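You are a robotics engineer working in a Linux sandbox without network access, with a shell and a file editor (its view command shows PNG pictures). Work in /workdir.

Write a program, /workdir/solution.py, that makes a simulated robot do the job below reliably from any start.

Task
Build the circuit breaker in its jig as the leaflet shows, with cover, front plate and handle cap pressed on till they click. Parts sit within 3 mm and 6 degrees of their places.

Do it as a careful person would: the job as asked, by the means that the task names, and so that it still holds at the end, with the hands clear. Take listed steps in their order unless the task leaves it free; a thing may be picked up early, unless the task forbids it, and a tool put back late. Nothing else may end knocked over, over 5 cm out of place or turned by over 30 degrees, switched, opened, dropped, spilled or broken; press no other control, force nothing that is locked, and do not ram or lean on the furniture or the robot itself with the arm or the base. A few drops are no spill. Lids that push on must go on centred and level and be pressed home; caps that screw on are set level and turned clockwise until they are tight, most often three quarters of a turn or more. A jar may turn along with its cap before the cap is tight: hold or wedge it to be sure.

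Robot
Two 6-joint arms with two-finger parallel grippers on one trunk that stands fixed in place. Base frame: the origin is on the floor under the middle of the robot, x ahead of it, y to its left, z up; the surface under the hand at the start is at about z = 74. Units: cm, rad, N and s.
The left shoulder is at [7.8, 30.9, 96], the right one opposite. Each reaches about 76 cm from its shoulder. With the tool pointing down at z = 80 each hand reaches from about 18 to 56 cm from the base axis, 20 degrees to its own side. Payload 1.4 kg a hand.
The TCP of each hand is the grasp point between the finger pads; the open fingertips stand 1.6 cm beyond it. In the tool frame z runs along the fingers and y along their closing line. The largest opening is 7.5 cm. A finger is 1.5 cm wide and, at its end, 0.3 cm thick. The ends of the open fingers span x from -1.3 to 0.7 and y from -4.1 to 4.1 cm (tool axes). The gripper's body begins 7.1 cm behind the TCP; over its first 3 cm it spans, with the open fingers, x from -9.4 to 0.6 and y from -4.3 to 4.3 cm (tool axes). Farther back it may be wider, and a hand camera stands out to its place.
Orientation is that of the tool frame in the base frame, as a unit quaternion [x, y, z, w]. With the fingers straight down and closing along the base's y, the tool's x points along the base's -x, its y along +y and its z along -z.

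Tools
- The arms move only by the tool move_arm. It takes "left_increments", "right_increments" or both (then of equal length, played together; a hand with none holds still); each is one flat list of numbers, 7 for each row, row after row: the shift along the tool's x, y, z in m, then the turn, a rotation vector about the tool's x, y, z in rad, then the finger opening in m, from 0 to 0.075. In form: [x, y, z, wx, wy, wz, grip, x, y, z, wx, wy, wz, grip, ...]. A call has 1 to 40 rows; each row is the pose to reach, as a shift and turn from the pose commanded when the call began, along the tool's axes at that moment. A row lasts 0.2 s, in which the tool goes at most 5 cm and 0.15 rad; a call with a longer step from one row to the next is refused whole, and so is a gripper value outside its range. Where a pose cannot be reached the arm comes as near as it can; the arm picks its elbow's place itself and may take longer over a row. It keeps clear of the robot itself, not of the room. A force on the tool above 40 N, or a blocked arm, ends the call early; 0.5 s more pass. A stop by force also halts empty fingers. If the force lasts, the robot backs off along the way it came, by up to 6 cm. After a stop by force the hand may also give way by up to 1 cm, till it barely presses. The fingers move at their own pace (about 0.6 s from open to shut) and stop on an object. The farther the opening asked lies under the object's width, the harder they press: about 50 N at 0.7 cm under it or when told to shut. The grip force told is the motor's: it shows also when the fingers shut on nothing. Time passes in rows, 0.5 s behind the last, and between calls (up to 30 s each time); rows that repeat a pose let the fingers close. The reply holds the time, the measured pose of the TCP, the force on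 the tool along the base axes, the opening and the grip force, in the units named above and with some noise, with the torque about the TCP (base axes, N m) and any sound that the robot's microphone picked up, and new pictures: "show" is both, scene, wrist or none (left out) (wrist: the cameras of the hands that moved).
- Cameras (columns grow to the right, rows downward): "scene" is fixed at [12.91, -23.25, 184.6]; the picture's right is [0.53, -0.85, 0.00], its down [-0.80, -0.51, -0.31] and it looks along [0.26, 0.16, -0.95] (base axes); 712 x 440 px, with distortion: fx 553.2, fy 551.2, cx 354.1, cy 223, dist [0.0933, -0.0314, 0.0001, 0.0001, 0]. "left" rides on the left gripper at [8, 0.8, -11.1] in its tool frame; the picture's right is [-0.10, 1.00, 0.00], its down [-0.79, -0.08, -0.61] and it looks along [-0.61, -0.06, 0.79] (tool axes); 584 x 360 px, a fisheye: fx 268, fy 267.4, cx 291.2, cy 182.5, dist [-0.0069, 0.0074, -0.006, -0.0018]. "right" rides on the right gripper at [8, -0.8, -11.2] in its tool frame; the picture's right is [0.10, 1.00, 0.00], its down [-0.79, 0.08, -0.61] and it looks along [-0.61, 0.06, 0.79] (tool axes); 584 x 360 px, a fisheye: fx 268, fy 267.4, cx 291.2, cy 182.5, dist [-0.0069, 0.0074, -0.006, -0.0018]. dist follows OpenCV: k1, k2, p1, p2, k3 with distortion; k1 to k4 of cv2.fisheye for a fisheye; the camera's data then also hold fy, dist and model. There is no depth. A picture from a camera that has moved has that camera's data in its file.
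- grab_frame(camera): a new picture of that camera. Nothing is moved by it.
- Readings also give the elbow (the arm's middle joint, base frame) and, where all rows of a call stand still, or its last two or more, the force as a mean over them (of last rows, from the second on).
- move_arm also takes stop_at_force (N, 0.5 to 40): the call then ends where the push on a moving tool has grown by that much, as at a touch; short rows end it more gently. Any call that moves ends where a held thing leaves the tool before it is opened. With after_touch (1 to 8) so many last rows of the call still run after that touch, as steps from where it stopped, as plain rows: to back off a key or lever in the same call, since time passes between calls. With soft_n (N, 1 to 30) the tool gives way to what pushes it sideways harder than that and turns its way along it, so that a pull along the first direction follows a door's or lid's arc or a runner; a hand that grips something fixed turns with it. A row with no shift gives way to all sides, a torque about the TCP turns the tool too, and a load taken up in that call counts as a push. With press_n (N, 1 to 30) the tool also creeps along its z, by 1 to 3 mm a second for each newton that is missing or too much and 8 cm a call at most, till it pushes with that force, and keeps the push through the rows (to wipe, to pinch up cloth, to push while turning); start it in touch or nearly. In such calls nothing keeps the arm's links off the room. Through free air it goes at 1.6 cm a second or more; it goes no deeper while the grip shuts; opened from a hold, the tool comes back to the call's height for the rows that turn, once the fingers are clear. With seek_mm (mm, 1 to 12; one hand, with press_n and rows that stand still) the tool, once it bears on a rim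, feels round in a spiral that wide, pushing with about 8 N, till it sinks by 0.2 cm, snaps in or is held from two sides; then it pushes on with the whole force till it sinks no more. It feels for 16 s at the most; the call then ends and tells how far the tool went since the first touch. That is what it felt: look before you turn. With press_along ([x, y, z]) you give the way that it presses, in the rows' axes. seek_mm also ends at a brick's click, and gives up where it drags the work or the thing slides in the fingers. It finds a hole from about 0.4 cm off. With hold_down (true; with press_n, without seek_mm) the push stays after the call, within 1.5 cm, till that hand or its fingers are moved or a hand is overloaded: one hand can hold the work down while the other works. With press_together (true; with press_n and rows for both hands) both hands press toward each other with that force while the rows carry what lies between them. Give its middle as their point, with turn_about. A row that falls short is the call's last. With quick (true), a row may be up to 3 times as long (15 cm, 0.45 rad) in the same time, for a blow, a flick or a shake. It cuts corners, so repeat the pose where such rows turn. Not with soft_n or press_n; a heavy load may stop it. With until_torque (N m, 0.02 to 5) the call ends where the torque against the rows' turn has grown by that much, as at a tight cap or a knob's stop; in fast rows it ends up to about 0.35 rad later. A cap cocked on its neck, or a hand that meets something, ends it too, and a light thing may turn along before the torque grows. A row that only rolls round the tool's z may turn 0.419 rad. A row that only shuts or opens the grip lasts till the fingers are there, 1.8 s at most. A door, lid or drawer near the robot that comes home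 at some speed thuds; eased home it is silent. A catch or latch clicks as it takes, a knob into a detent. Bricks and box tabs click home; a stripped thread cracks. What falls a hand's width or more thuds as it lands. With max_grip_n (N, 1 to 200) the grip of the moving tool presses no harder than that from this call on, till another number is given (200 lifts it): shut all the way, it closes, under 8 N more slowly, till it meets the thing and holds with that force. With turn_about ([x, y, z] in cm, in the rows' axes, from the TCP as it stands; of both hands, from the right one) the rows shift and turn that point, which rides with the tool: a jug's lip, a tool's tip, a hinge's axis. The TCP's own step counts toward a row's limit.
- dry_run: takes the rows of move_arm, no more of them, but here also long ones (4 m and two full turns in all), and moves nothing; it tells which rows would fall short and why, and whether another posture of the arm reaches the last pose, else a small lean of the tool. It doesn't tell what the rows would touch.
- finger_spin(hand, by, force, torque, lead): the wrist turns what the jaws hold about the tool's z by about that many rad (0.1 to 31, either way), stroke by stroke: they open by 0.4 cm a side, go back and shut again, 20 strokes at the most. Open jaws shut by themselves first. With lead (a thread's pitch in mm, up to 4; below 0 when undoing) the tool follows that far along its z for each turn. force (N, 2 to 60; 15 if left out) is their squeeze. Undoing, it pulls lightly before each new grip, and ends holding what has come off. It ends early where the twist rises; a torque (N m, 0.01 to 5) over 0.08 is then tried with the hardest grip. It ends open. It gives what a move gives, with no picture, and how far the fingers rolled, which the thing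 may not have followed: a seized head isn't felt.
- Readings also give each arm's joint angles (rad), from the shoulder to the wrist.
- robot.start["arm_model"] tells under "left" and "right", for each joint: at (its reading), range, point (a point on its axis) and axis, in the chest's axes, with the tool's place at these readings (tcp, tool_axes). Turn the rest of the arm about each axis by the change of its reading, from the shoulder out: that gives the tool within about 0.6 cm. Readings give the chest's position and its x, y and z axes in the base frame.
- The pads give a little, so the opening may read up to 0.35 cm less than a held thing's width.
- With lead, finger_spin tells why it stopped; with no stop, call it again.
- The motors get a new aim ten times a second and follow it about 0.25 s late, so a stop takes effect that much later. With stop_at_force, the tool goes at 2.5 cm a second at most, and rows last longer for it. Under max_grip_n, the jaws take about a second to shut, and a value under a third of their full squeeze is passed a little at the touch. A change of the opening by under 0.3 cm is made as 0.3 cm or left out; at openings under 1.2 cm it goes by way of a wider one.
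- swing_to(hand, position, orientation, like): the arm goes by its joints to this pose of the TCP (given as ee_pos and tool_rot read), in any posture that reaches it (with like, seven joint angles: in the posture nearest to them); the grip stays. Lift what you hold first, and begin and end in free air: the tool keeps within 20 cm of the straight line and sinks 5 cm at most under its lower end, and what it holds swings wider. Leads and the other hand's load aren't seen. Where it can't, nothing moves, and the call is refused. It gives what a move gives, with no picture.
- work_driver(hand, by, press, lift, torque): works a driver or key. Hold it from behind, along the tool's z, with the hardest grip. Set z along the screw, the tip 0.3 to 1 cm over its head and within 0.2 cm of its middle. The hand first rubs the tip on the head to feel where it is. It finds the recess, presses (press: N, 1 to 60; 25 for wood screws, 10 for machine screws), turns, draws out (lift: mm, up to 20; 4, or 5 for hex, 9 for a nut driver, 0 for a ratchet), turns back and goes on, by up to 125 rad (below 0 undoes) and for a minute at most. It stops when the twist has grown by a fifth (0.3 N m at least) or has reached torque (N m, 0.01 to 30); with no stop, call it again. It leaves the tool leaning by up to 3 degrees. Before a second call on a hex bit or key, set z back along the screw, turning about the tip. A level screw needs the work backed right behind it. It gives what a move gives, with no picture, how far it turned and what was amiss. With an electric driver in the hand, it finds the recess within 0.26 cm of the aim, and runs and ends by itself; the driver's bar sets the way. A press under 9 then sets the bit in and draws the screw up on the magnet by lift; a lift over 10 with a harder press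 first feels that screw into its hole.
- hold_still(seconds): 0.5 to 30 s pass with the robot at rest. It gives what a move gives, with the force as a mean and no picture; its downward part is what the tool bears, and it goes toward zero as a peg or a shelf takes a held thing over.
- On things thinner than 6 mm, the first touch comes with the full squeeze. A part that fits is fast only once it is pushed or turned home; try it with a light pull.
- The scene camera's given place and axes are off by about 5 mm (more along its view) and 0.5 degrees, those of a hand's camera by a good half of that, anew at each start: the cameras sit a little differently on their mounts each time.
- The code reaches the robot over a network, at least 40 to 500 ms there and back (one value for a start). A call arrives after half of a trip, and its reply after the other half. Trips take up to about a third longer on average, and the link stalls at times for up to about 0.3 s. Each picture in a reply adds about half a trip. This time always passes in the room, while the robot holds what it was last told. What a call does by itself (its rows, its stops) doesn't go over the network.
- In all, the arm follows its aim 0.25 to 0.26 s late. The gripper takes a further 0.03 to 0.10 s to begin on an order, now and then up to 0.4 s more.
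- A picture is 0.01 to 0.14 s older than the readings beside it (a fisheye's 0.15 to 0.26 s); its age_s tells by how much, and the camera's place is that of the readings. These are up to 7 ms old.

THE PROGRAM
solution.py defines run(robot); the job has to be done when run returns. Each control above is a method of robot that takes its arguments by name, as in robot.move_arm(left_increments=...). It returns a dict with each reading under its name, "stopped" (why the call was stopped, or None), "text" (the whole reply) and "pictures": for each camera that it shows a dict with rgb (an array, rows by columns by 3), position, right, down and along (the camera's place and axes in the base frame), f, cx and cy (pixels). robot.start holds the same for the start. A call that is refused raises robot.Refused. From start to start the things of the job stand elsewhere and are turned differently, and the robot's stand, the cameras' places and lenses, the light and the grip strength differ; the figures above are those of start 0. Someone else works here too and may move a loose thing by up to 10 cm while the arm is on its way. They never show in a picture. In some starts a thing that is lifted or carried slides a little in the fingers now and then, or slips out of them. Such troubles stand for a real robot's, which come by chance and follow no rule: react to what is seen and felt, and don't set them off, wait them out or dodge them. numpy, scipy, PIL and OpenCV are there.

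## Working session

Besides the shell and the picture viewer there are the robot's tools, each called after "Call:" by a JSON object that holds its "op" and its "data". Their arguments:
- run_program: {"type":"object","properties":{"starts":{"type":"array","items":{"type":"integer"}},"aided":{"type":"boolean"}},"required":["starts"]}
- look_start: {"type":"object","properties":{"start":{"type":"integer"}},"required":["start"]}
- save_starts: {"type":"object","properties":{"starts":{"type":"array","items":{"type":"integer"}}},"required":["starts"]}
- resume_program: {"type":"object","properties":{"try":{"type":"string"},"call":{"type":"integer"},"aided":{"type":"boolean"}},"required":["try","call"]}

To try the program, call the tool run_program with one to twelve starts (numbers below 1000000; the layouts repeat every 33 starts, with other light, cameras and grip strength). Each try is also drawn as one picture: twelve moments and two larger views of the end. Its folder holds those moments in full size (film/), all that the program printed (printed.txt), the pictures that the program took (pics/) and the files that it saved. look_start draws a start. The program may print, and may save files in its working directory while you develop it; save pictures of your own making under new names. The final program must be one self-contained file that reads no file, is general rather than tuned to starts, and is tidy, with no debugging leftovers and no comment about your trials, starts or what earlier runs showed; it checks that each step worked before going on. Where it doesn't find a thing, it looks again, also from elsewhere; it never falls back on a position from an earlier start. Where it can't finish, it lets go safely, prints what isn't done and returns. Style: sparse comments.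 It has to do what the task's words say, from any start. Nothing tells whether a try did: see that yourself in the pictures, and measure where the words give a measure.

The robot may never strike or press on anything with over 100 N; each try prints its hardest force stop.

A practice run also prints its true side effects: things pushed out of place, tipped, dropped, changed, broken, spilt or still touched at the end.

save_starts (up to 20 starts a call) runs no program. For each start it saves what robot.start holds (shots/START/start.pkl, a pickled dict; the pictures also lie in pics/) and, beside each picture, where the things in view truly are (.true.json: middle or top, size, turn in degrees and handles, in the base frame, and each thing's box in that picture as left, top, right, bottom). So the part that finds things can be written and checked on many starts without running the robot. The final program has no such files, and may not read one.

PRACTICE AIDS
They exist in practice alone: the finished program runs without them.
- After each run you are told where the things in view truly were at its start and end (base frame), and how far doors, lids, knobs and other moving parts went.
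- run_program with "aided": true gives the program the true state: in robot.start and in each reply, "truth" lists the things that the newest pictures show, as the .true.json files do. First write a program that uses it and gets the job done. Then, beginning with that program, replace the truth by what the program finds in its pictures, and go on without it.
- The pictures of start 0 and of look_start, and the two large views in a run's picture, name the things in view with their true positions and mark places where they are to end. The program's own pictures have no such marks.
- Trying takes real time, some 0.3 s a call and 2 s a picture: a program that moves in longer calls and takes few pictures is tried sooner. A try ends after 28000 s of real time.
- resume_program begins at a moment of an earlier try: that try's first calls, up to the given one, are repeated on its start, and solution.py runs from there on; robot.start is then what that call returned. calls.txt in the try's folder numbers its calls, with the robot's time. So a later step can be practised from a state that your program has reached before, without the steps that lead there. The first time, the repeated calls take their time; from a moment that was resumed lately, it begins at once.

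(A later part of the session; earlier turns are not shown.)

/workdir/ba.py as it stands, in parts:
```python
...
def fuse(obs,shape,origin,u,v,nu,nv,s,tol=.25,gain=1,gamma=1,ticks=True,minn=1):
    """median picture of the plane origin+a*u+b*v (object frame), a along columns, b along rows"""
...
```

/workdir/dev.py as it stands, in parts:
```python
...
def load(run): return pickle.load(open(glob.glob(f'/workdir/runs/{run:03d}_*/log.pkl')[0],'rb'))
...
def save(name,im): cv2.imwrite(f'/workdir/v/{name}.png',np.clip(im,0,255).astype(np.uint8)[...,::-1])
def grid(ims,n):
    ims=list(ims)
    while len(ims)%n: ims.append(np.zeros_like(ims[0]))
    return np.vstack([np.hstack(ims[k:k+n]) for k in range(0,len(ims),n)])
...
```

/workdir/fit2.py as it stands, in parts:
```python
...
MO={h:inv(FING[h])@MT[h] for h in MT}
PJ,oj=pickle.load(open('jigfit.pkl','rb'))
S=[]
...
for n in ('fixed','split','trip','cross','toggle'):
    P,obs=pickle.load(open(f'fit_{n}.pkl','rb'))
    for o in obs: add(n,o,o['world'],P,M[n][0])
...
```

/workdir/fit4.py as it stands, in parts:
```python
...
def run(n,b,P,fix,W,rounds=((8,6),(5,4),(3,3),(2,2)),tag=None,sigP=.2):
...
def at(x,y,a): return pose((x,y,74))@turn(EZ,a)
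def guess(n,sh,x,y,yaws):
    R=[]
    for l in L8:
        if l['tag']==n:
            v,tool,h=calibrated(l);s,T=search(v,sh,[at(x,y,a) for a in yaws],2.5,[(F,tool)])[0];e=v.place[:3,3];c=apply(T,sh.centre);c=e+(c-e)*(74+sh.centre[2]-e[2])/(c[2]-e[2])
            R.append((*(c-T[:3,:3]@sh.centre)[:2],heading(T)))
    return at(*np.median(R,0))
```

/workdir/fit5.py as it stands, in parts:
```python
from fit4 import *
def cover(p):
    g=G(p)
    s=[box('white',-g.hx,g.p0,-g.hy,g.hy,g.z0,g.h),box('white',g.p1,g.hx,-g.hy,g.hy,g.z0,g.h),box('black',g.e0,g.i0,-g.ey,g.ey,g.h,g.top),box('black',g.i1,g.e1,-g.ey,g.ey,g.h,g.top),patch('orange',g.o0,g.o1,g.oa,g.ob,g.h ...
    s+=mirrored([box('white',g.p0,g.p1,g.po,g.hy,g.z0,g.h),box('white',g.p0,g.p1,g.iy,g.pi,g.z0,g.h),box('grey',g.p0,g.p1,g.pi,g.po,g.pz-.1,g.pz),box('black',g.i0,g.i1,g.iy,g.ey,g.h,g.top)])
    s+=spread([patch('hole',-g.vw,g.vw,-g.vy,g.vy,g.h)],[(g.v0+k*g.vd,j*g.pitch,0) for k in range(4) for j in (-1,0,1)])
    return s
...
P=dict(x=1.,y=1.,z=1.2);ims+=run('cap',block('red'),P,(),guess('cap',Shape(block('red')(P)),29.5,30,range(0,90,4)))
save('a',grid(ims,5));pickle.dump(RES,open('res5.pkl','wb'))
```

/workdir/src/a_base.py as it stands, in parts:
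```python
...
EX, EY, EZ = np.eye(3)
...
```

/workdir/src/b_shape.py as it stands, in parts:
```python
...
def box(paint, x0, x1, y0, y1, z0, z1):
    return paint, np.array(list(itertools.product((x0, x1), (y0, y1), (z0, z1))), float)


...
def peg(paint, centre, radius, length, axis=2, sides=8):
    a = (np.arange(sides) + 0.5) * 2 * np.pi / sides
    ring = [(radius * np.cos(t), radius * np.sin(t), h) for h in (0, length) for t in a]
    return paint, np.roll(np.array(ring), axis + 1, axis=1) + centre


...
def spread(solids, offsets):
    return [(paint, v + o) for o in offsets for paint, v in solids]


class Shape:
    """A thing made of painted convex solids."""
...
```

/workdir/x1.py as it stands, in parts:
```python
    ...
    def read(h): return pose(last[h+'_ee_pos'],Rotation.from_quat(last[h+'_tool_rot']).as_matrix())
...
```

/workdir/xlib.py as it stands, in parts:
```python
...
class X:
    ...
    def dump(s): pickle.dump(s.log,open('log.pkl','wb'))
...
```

View /workdir/v/a.png

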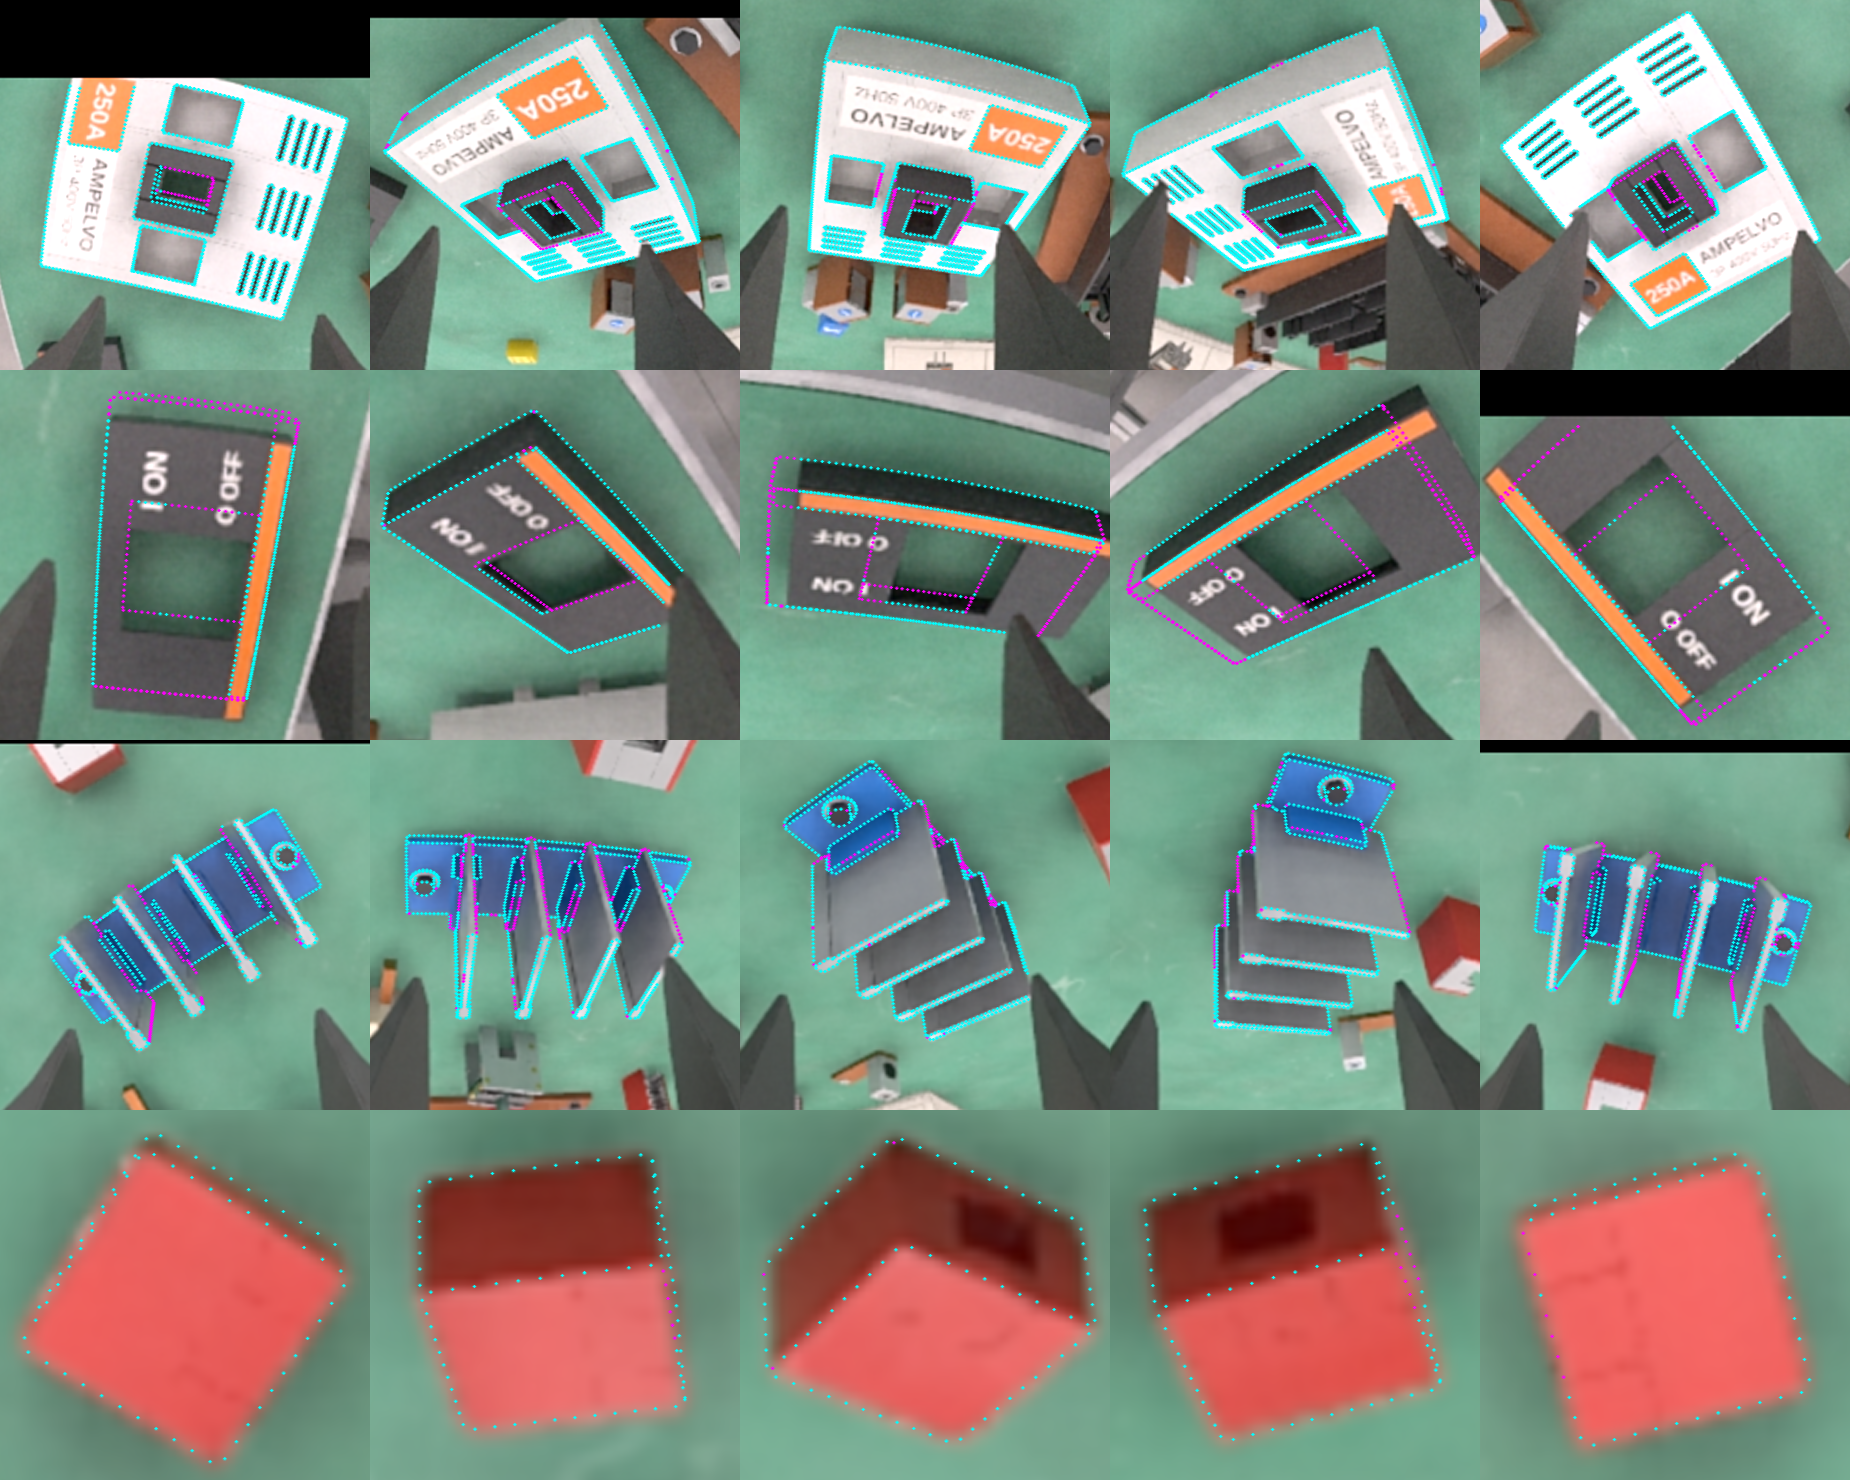

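```bash
cd /workdir && cat > fit6.py <<'E'
from fit4 import *
src=open('fit5.py').read();exec(src[src.index('def cover'):src.index('ims=[]')])
RES.update(pickle.load(open('res5.pkl','rb')))
ims=[]
P=dict(x0=-2.7,x1=2.7,hy=5.1,h=1.38,wy=1.82,w0=-2.05,w1=1.85,o0=-2.7,o1=-2.08,oy=5.1,t=.2,z0=0.)
ims+=run('plate',plate,P,('x0','z0'),at(30.3,-36.7,.8))
def acc(paint):
    return lambda p:[box(paint,-p['x'],p['x'],-p['y'],p['y'],0,p['z'])]+spread([peg('brass',(0,0,p['z']),p['r'],.03)],[(a*p['a'],b*p['b'],0) for a in (-1,1) for b in (-1,0,1)])
P=dict(x=1.5,y=1.1,z=2.2,r=.22,a=1.,b=.62)
ims+=run('alarm',acc('yellow'),P,(),guess('alarm',Shape(acc('yellow')(P)),53.7,-44.8,[234]))[:3]
ims+=run('shunt',acc('blue'),P,(),guess('shunt',Shape(acc('blue')(P)),57.9,-30.4,[150]))[:2]
for n,w,fix in (('toggle',(44.6,13.6,162),('x0',)),('cross',(33.7,21,82),('x0','z0')),('fixed',(32.7,38,239),('x0',)),('split',(45.6,38.3,267),('x1',)),('trip',(49.9,-28.2,118),('b1',))):
    P=pickle.load(open(f'fit_{n}.pkl','rb'))[0]
    r=run(n,M[n][0],P,fix,at(*w),sigP=.15)
    if n in('toggle','cross'): ims+=r
save('a',grid(ims,5));pickle.dump(RES,open('res6.pkl','wb'))
E
python3 fit6.py | grep -v ^reach | grep -B1 ' pose '
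cat > fuse1.py <<'E'
from fit4 import *
RES=pickle.load(open('res6.pkl','rb'));ims=[]
def pad(i,w=470,h=430):
    o=np.zeros((h,w,3),np.uint8);o[:i.shape[0],:i.shape[1]]=i[:h,:w];return o
def side(n,face,c,a0,a1,z1,s,z0=-.5,gain=1.3):
    P,obs,W,sh=RES[n]
    u,o={'-y':(EX,(a0,c,z1)),'+y':(-EX,(a1,c,z1)),'-x':(-EY,(c,a1,z1)),'+x':(EY,(c,a0,z1))}[face]
    im=fuse(obs,sh,o,u,-EZ,a1-a0,z1-z0,s,tol=.5,gain=gain,gamma=.8);cv2.putText(im,n+face,(60,40),0,.6,(255,255,0));ims.append(pad(im))
side('toggle','-y',-1.5,-3,3,5.3,72);side('toggle','+y',1.5,-3,3,5.3,72);side('toggle','-x',-2.1,-3,3,5.3,72);side('toggle','+x',2.15,-3,3,5.3,72)
side('cross','-x',-2.65,-5.5,5.5,3.5,42);side('cross','+x',-.68,-5.5,5.5,3.5,42);side('cross','-y',-4.5,-3,3,3.5,75);side('cross','+y',4.5,-3,3,3.5,75)
side('cover','-y',-5.27,-7,7,5,33,gain=1);side('cover','+y',5.27,-7,7,5,33,gain=1);side('cover','-x',-6.33,-6,6,5,38,gain=1);side('cover','+x',6.33,-6,6,5,38,gain=1)
side('split','-x',-1.2,-2.5,2.5,4.5,80);side('split','+x',1.3,-2.5,2.5,4.5,80);side('trip','+x',2.45,-2.5,2.5,4.8,80);side('trip','+y',1.5,-3,3,4.8,75)
save('b',grid(ims,4))
E
python3 fuse1.py
```

```text
x1=2.67, hy=5.68?, h=1.36, wy=1.85, w0=-2.04, w1=1.50, o0=-2.70, o1=-2.07, oy=5.23?, t=-0.01
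plate pose [ 30.316 -36.722] 0.894763483274692 dz -0.0023102123291423027 sd [0.099 0.029 0.088 0.001 0.002 0.004]
--
x=1.50, y=1.10, z=2.42?, r=0.21, a=1.01, b=0.60
alarm pose [ 53.752 -44.927] -126.0767222867936 dz 0.016319009019369446 sd [0.071 0.063 0.039 0.    0.    0.   ]
--
x=1.53, y=1.11, z=2.06, r=0.18, a=1.01, b=0.62
shunt pose [ 58.038 -30.442] 150.0715090646871 dz 0.11182014738028556 sd [0.073 0.164 0.065 0.    0.    0.   ]
--
x1=2.17, n0=-0.36?, n1=1.01?, nz=2.00?, wi=1.20, hy=1.47, h=4.65, s0=-1.65, s1=1.86, si=0.41, so=1.20, sz=4.65, l0=0.01, l1=0.49, ly=0.41, top=7.41?, k0=-2.01, k1=2.07, ky=0.40, kz=4.66, p0=-1.85, p1=1.99, pz=4.36?
toggle pose [44.644 13.509] 161.4505947456504 dz -0.012703580010878568 sd [0.075 0.089 0.053 0.001 0.001 0.001]
--
x1=-0.68, by=1.08, h=2.45, t0=-2.36, t1=-0.65, ty=0.34, a0=1.18, a1=1.10, tip=2.64, ay=0.40, at=0.70, pitch=3.40, s0=-2.28, s1=-1.05, hy=4.88, sz0=1.11?, sz1=1.29
cross pose [33.734 21.095] 81.35237123475561 dz -0.01502731148079306 sd [0.046 0.028 0.048 0.    0.001 0.002]
--
ly=0.97, sz=0.33, lz=3.15, sr=0.27, st=3.29, hr=0.29, wz=1.35, wr=0.71, sy=1.05, x1=2.80, p0=-2.46, p1=-1.84, py=0.38, pz=0.50, l0=1.36, l1=2.80
fixed pose [32.677 38.08 ] -120.71209125039132 dz 0.0011371689529937612 sd [0.029 0.036 0.04  0.001 0.    0.001]
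--
x0=-1.22, ci=1.29, hy=1.52, h=3.82, f=-1.11, nx=-0.02, ny=0.66, t=3.82, lo=0.62?, b=1.29
split pose [45.66  38.268] -93.36174810572246 dz -0.012021177309343045 sd [0.042 0.084 0.037 0.001 0.    0.001]
--
ly=0.98, sz=0.44, lz=3.32, sr=0.27, st=3.45, hr=0.29, wz=1.46?, wr=0.72, sy=0.98, b0=-0.32, wi=1.29, hy=1.51, h=4.28, tt=0.08?, dx=1.37, dr=0.53, dh=0.05, sill=1.26?, x0=-2.37, l0=-2.37, l1=-0.90
trip pose [ 49.935 -28.279] 117.33678601231102 dz 0.013626179274851324 sd [0.097 0.065 0.062 0.    0.    0.001]
```

View /workdir/v/a.png

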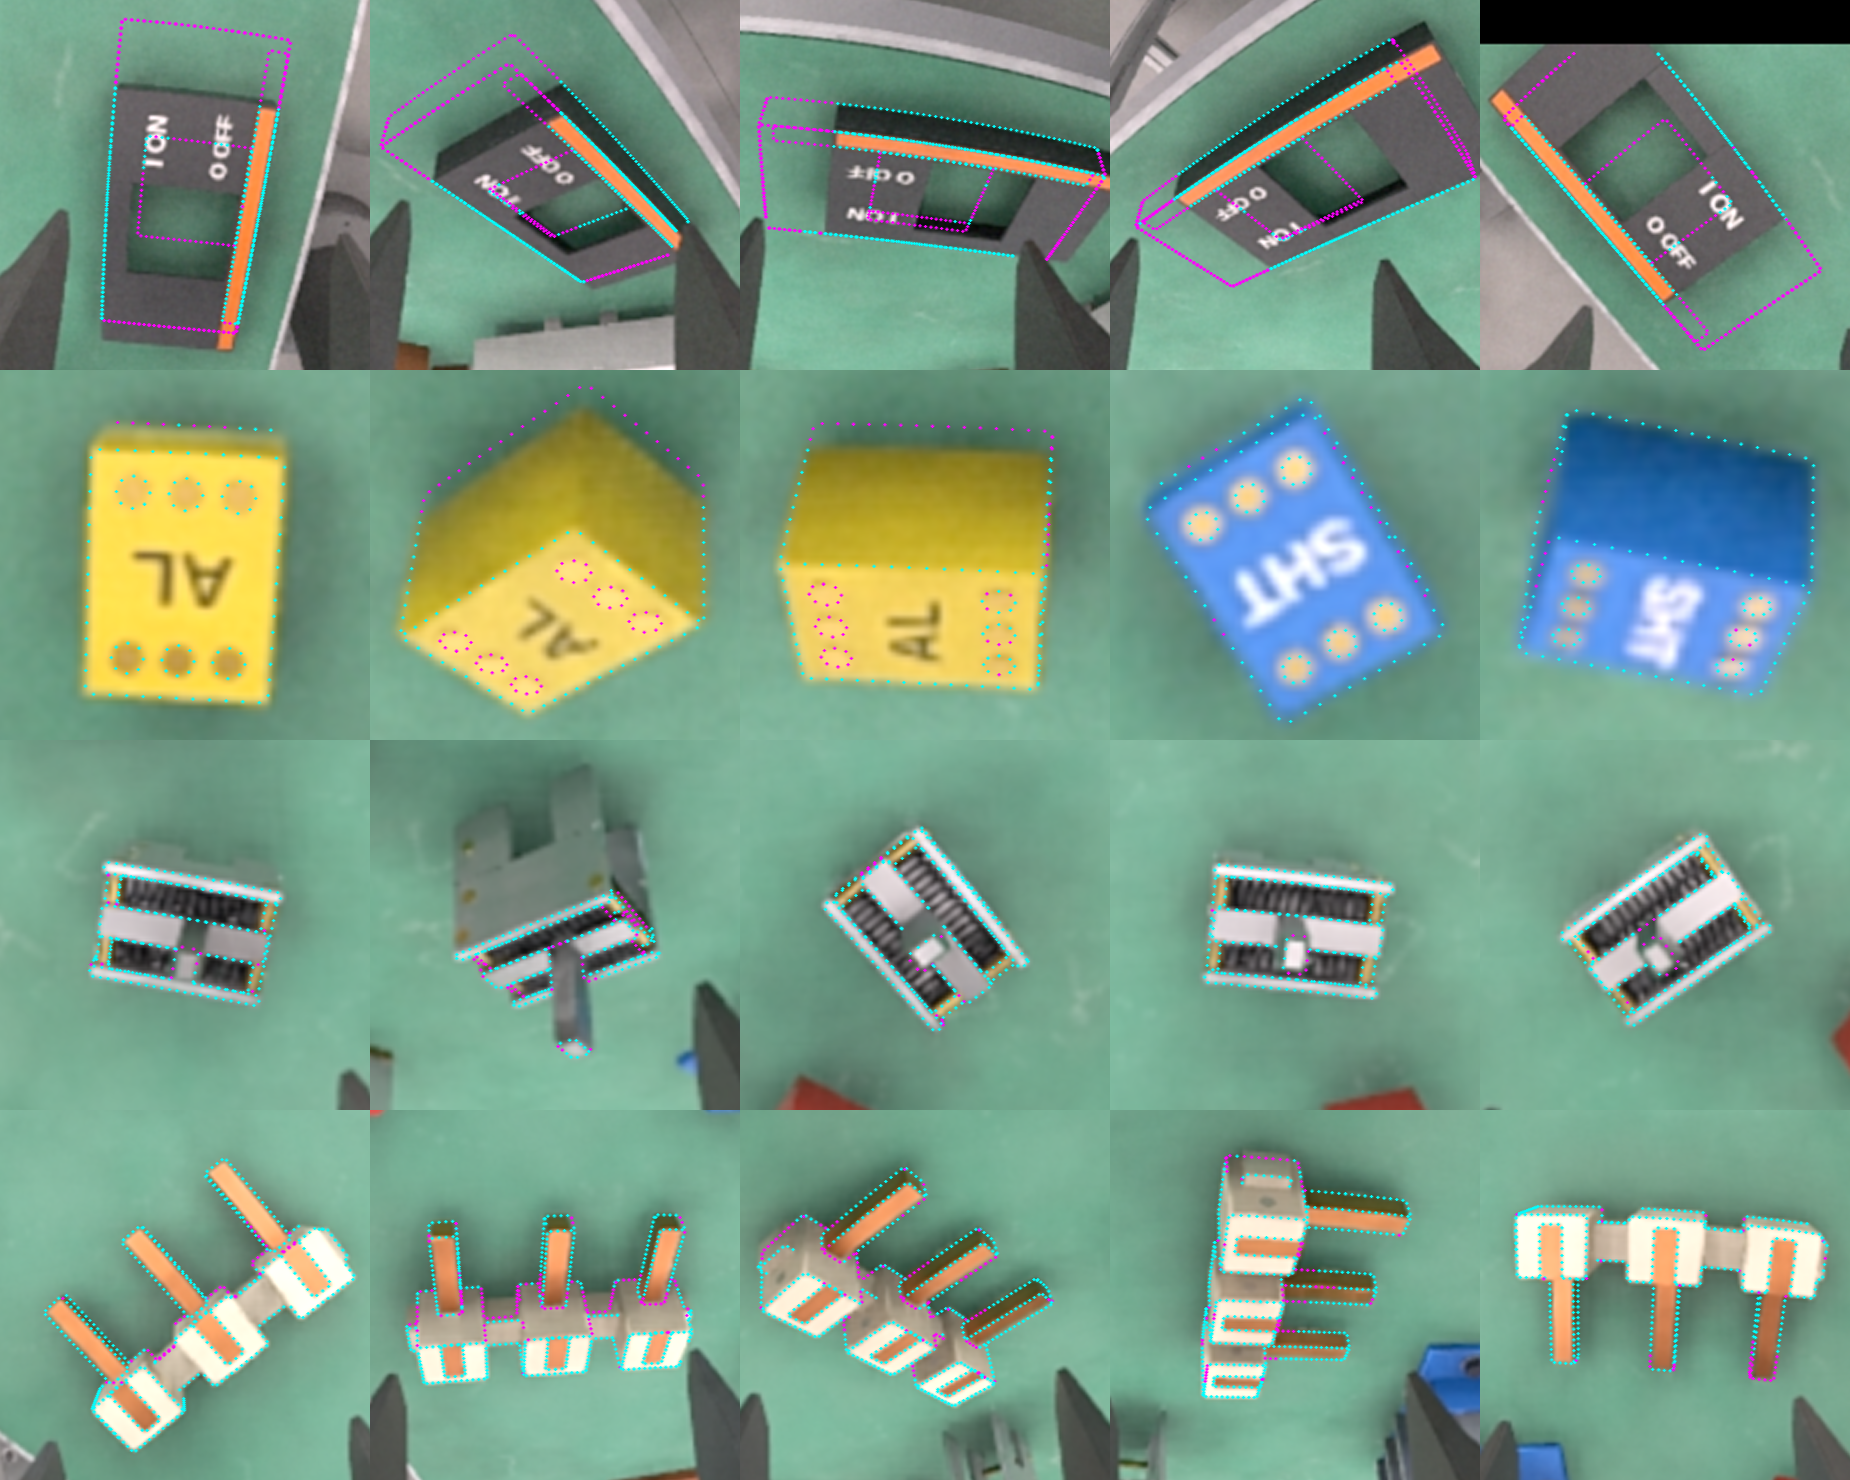

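View /workdir/v/b.png

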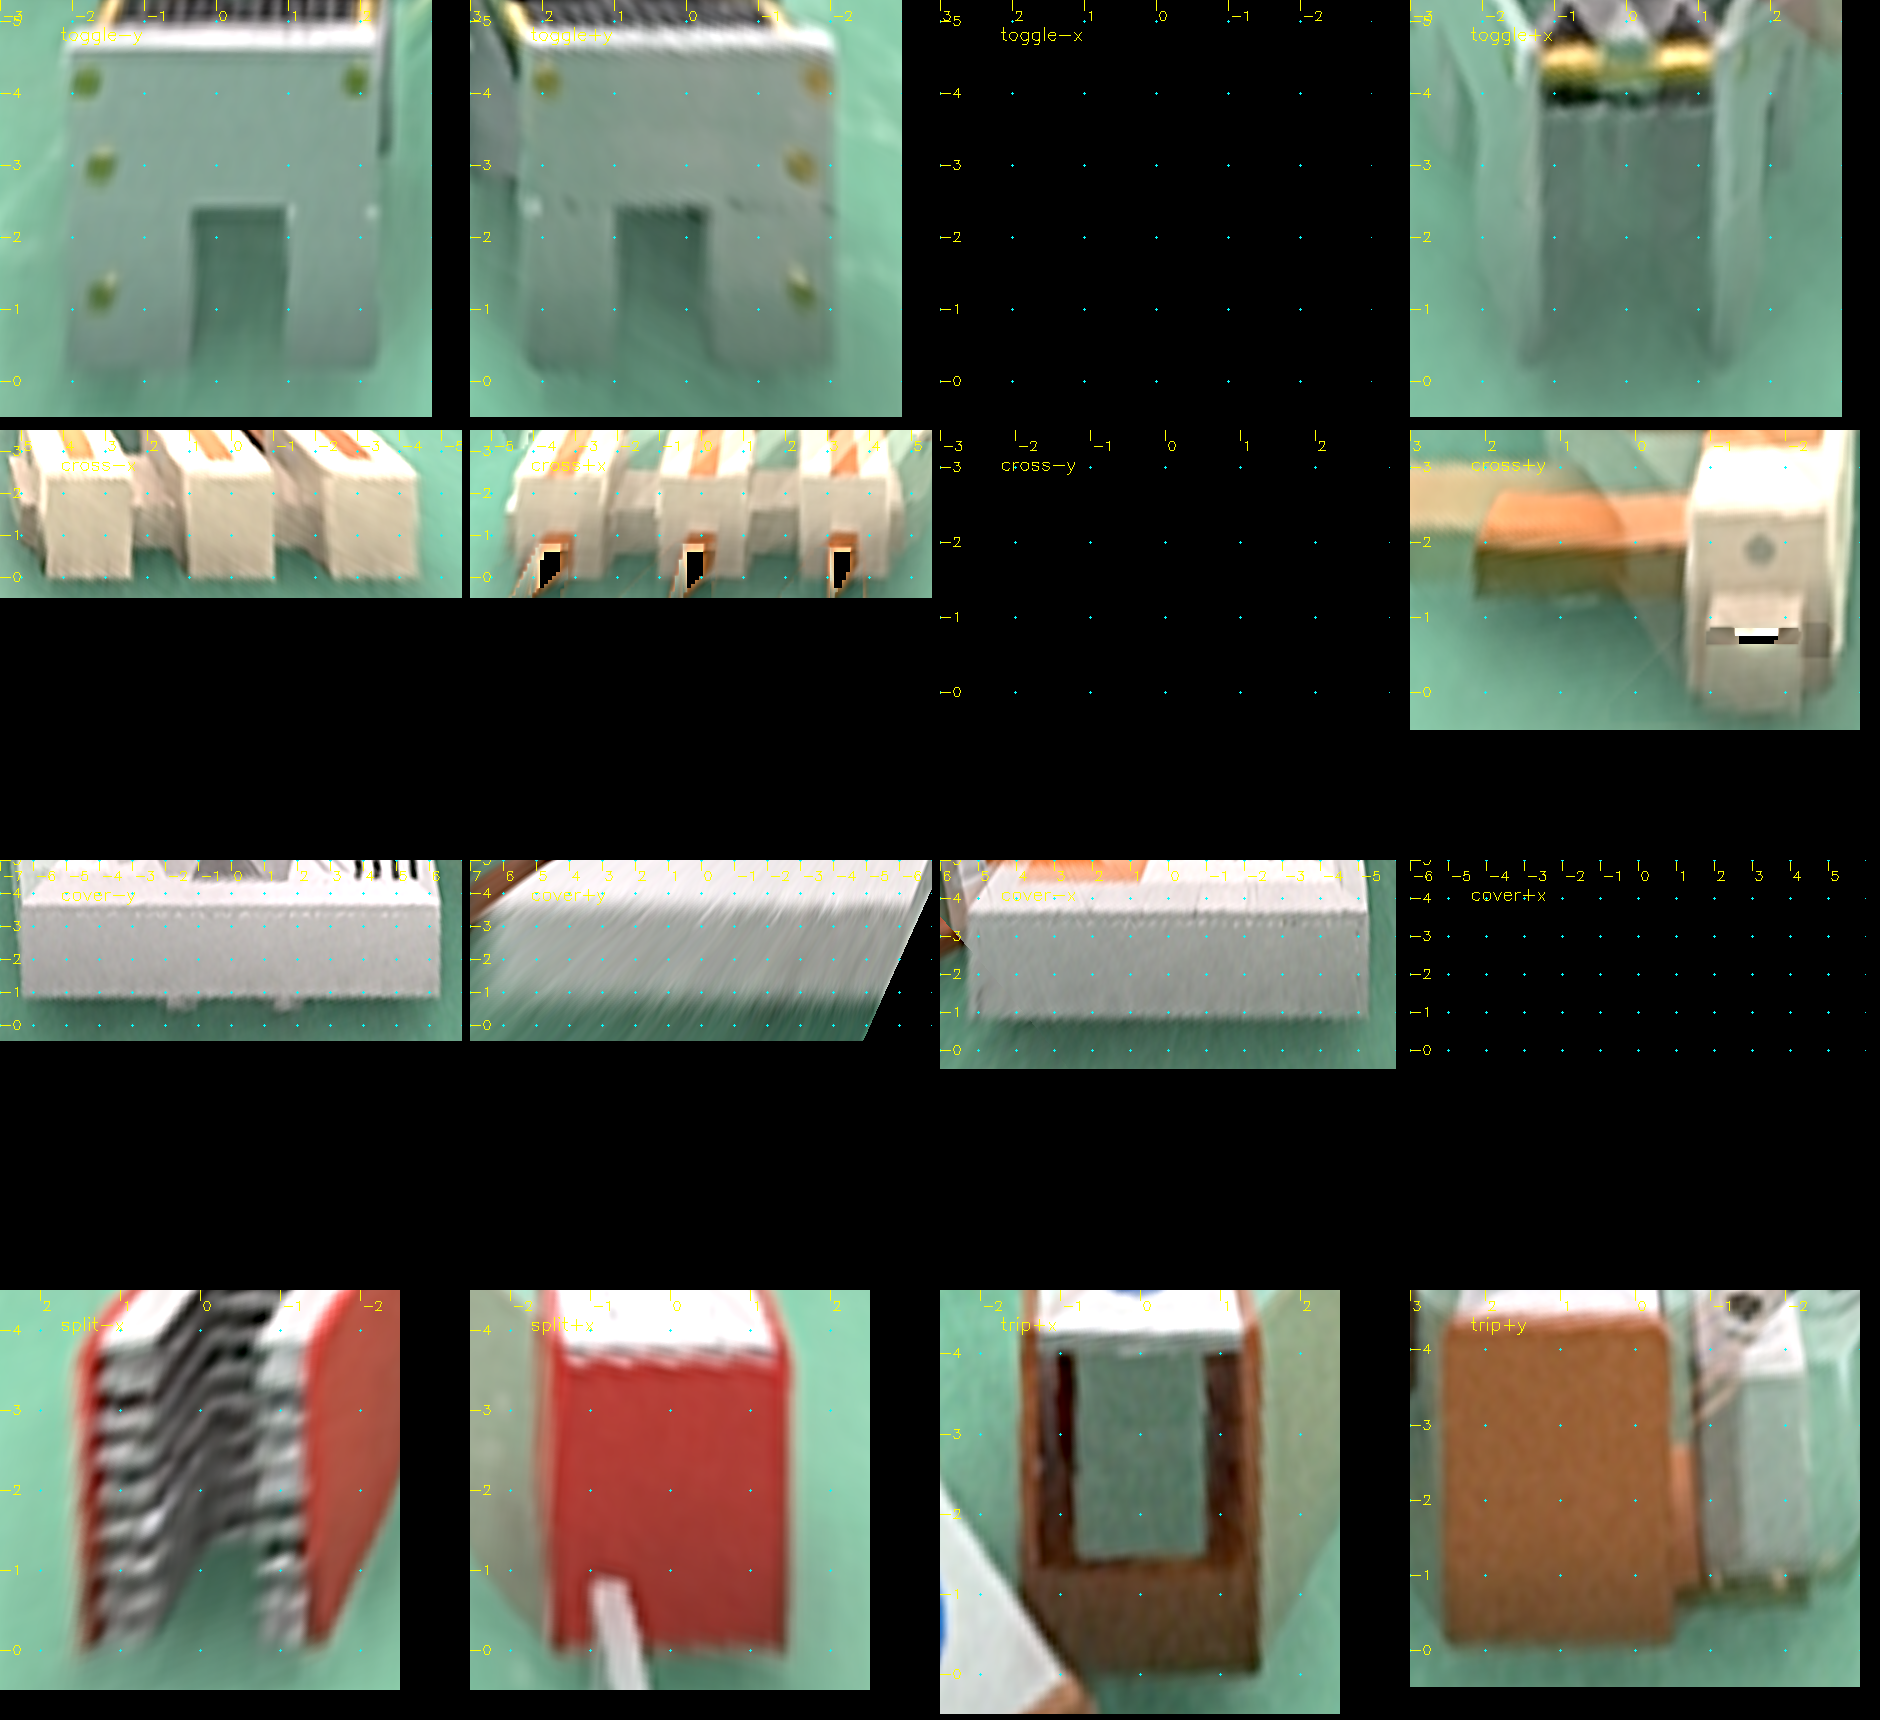

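```bash
cd /workdir && cat > fit7.py <<'E'
from fit4 import *
src=open('fit5.py').read();exec(src[src.index('def cover'):src.index('ims=[]')])
P=dict(x0=-2.7,x1=2.7,hy=5.1,h=1.38,wy=1.85,w0=-2.,w1=1.9,o0=-2.7,o1=-2.08,oy=5.1,t=.2,z0=0.)
ims=run('plate',plate,P,('x0','z0','t'),at(30.3,-35.2,.8))
PJ,oj=pickle.load(open('jigfit.pkl','rb'));sh=Shape(jig(PJ))
a=fuse(oj,sh,(9,-5.6,3.62),-EY*-1,-EX,11.2,4,83,tol=.3,gain=2.2,gamma=.9)
b=fuse(oj,sh,(-5,-5.6,3.62),EY,-EX,11.2,4,83,tol=.3,gain=2.2,gamma=.9)
c=fuse(oj,sh,(-8.25,5.6,4.2),-EY,-EZ,11.2,4,83,tol=.3,gain=2.2,gamma=.9)
d=fuse(oj,sh,(9,-5.6,1.9),EY,-EX,11.2,4,83,tol=.5,gain=2.2,gamma=.9)
g=grid([a,b,c,d],2);save('a',np.vstack([cv2.resize(grid(ims,5),(g.shape[1],370)),g]))
E
python3 fit7.py | grep -v ^reach | tail -2
```

```text
x1=2.69, hy=5.04, h=1.33, wy=1.76, w0=-2.05, w1=1.81, o0=-2.70, o1=-2.07, oy=4.90
plate pose [ 30.253 -35.038] 0.8837442115081598 dz -0.04866185707892612 sd [0.096 0.06  0.066 0.002 0.002 0.004]
```

View /workdir/v/a.png

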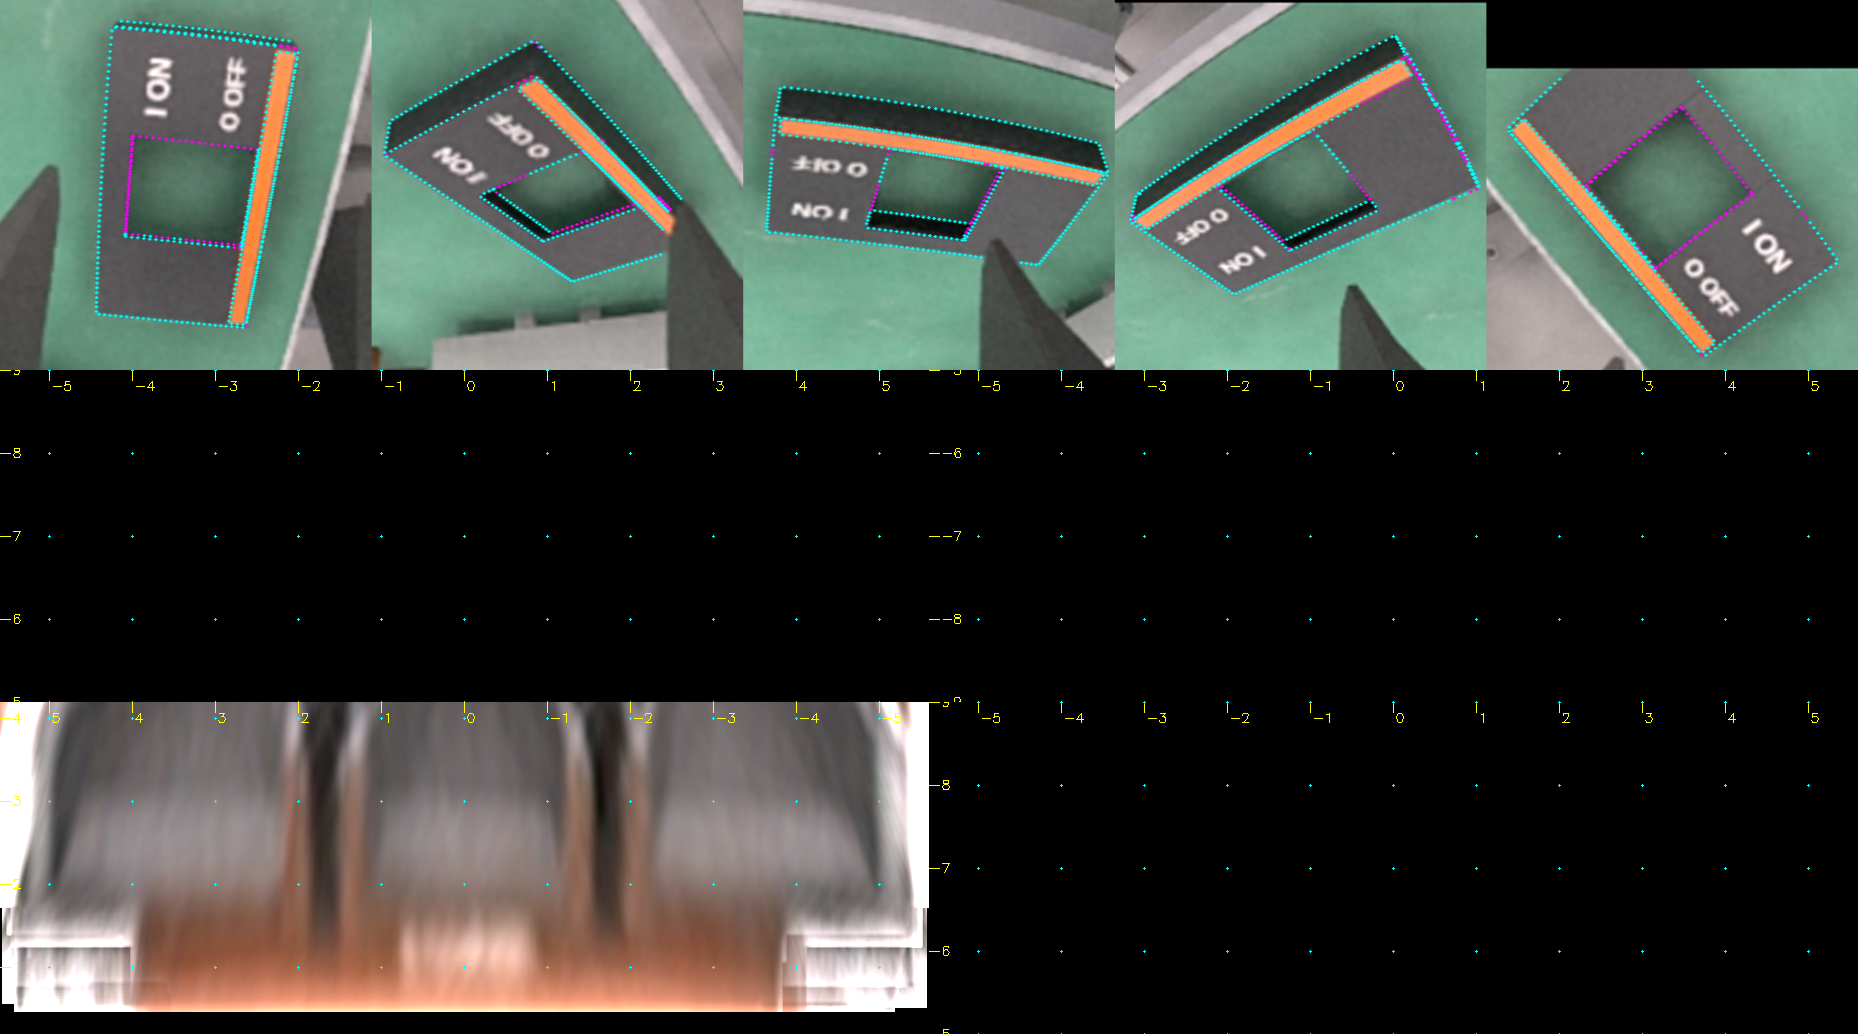

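```bash
cd /workdir && cat > fuse2.py <<'E'
from fit4 import *
PJ,oj=pickle.load(open('jigfit.pkl','rb'));sh=Shape(jig(PJ))
a=fuse(oj,sh,(9,5.6,3.62),-EY,-EX,11.2,4,83,tol=.3,gain=2.2,gamma=.9)
b=fuse(oj,sh,(-5,5.6,3.62),-EY,-EX,11.2,4,83,tol=.3,gain=2.2,gamma=.9)
e=fuse(oj,sh,(9.5,6,3.62),-EY,-EX,12,19,48,tol=.3,gain=2.2,gamma=.9)
f=fuse(oj,sh,(9.5,6,1.5),-EY,-EX,12,19,48,tol=.5,gain=2.2,gamma=.9)
g=np.vstack([a,b]);g=np.vstack([g,np.zeros((e.shape[0]-g.shape[0],g.shape[1],3),np.uint8)])
save('a',np.hstack([g,e,f]))
E
python3 fuse2.py
```

```text
(no output)
```

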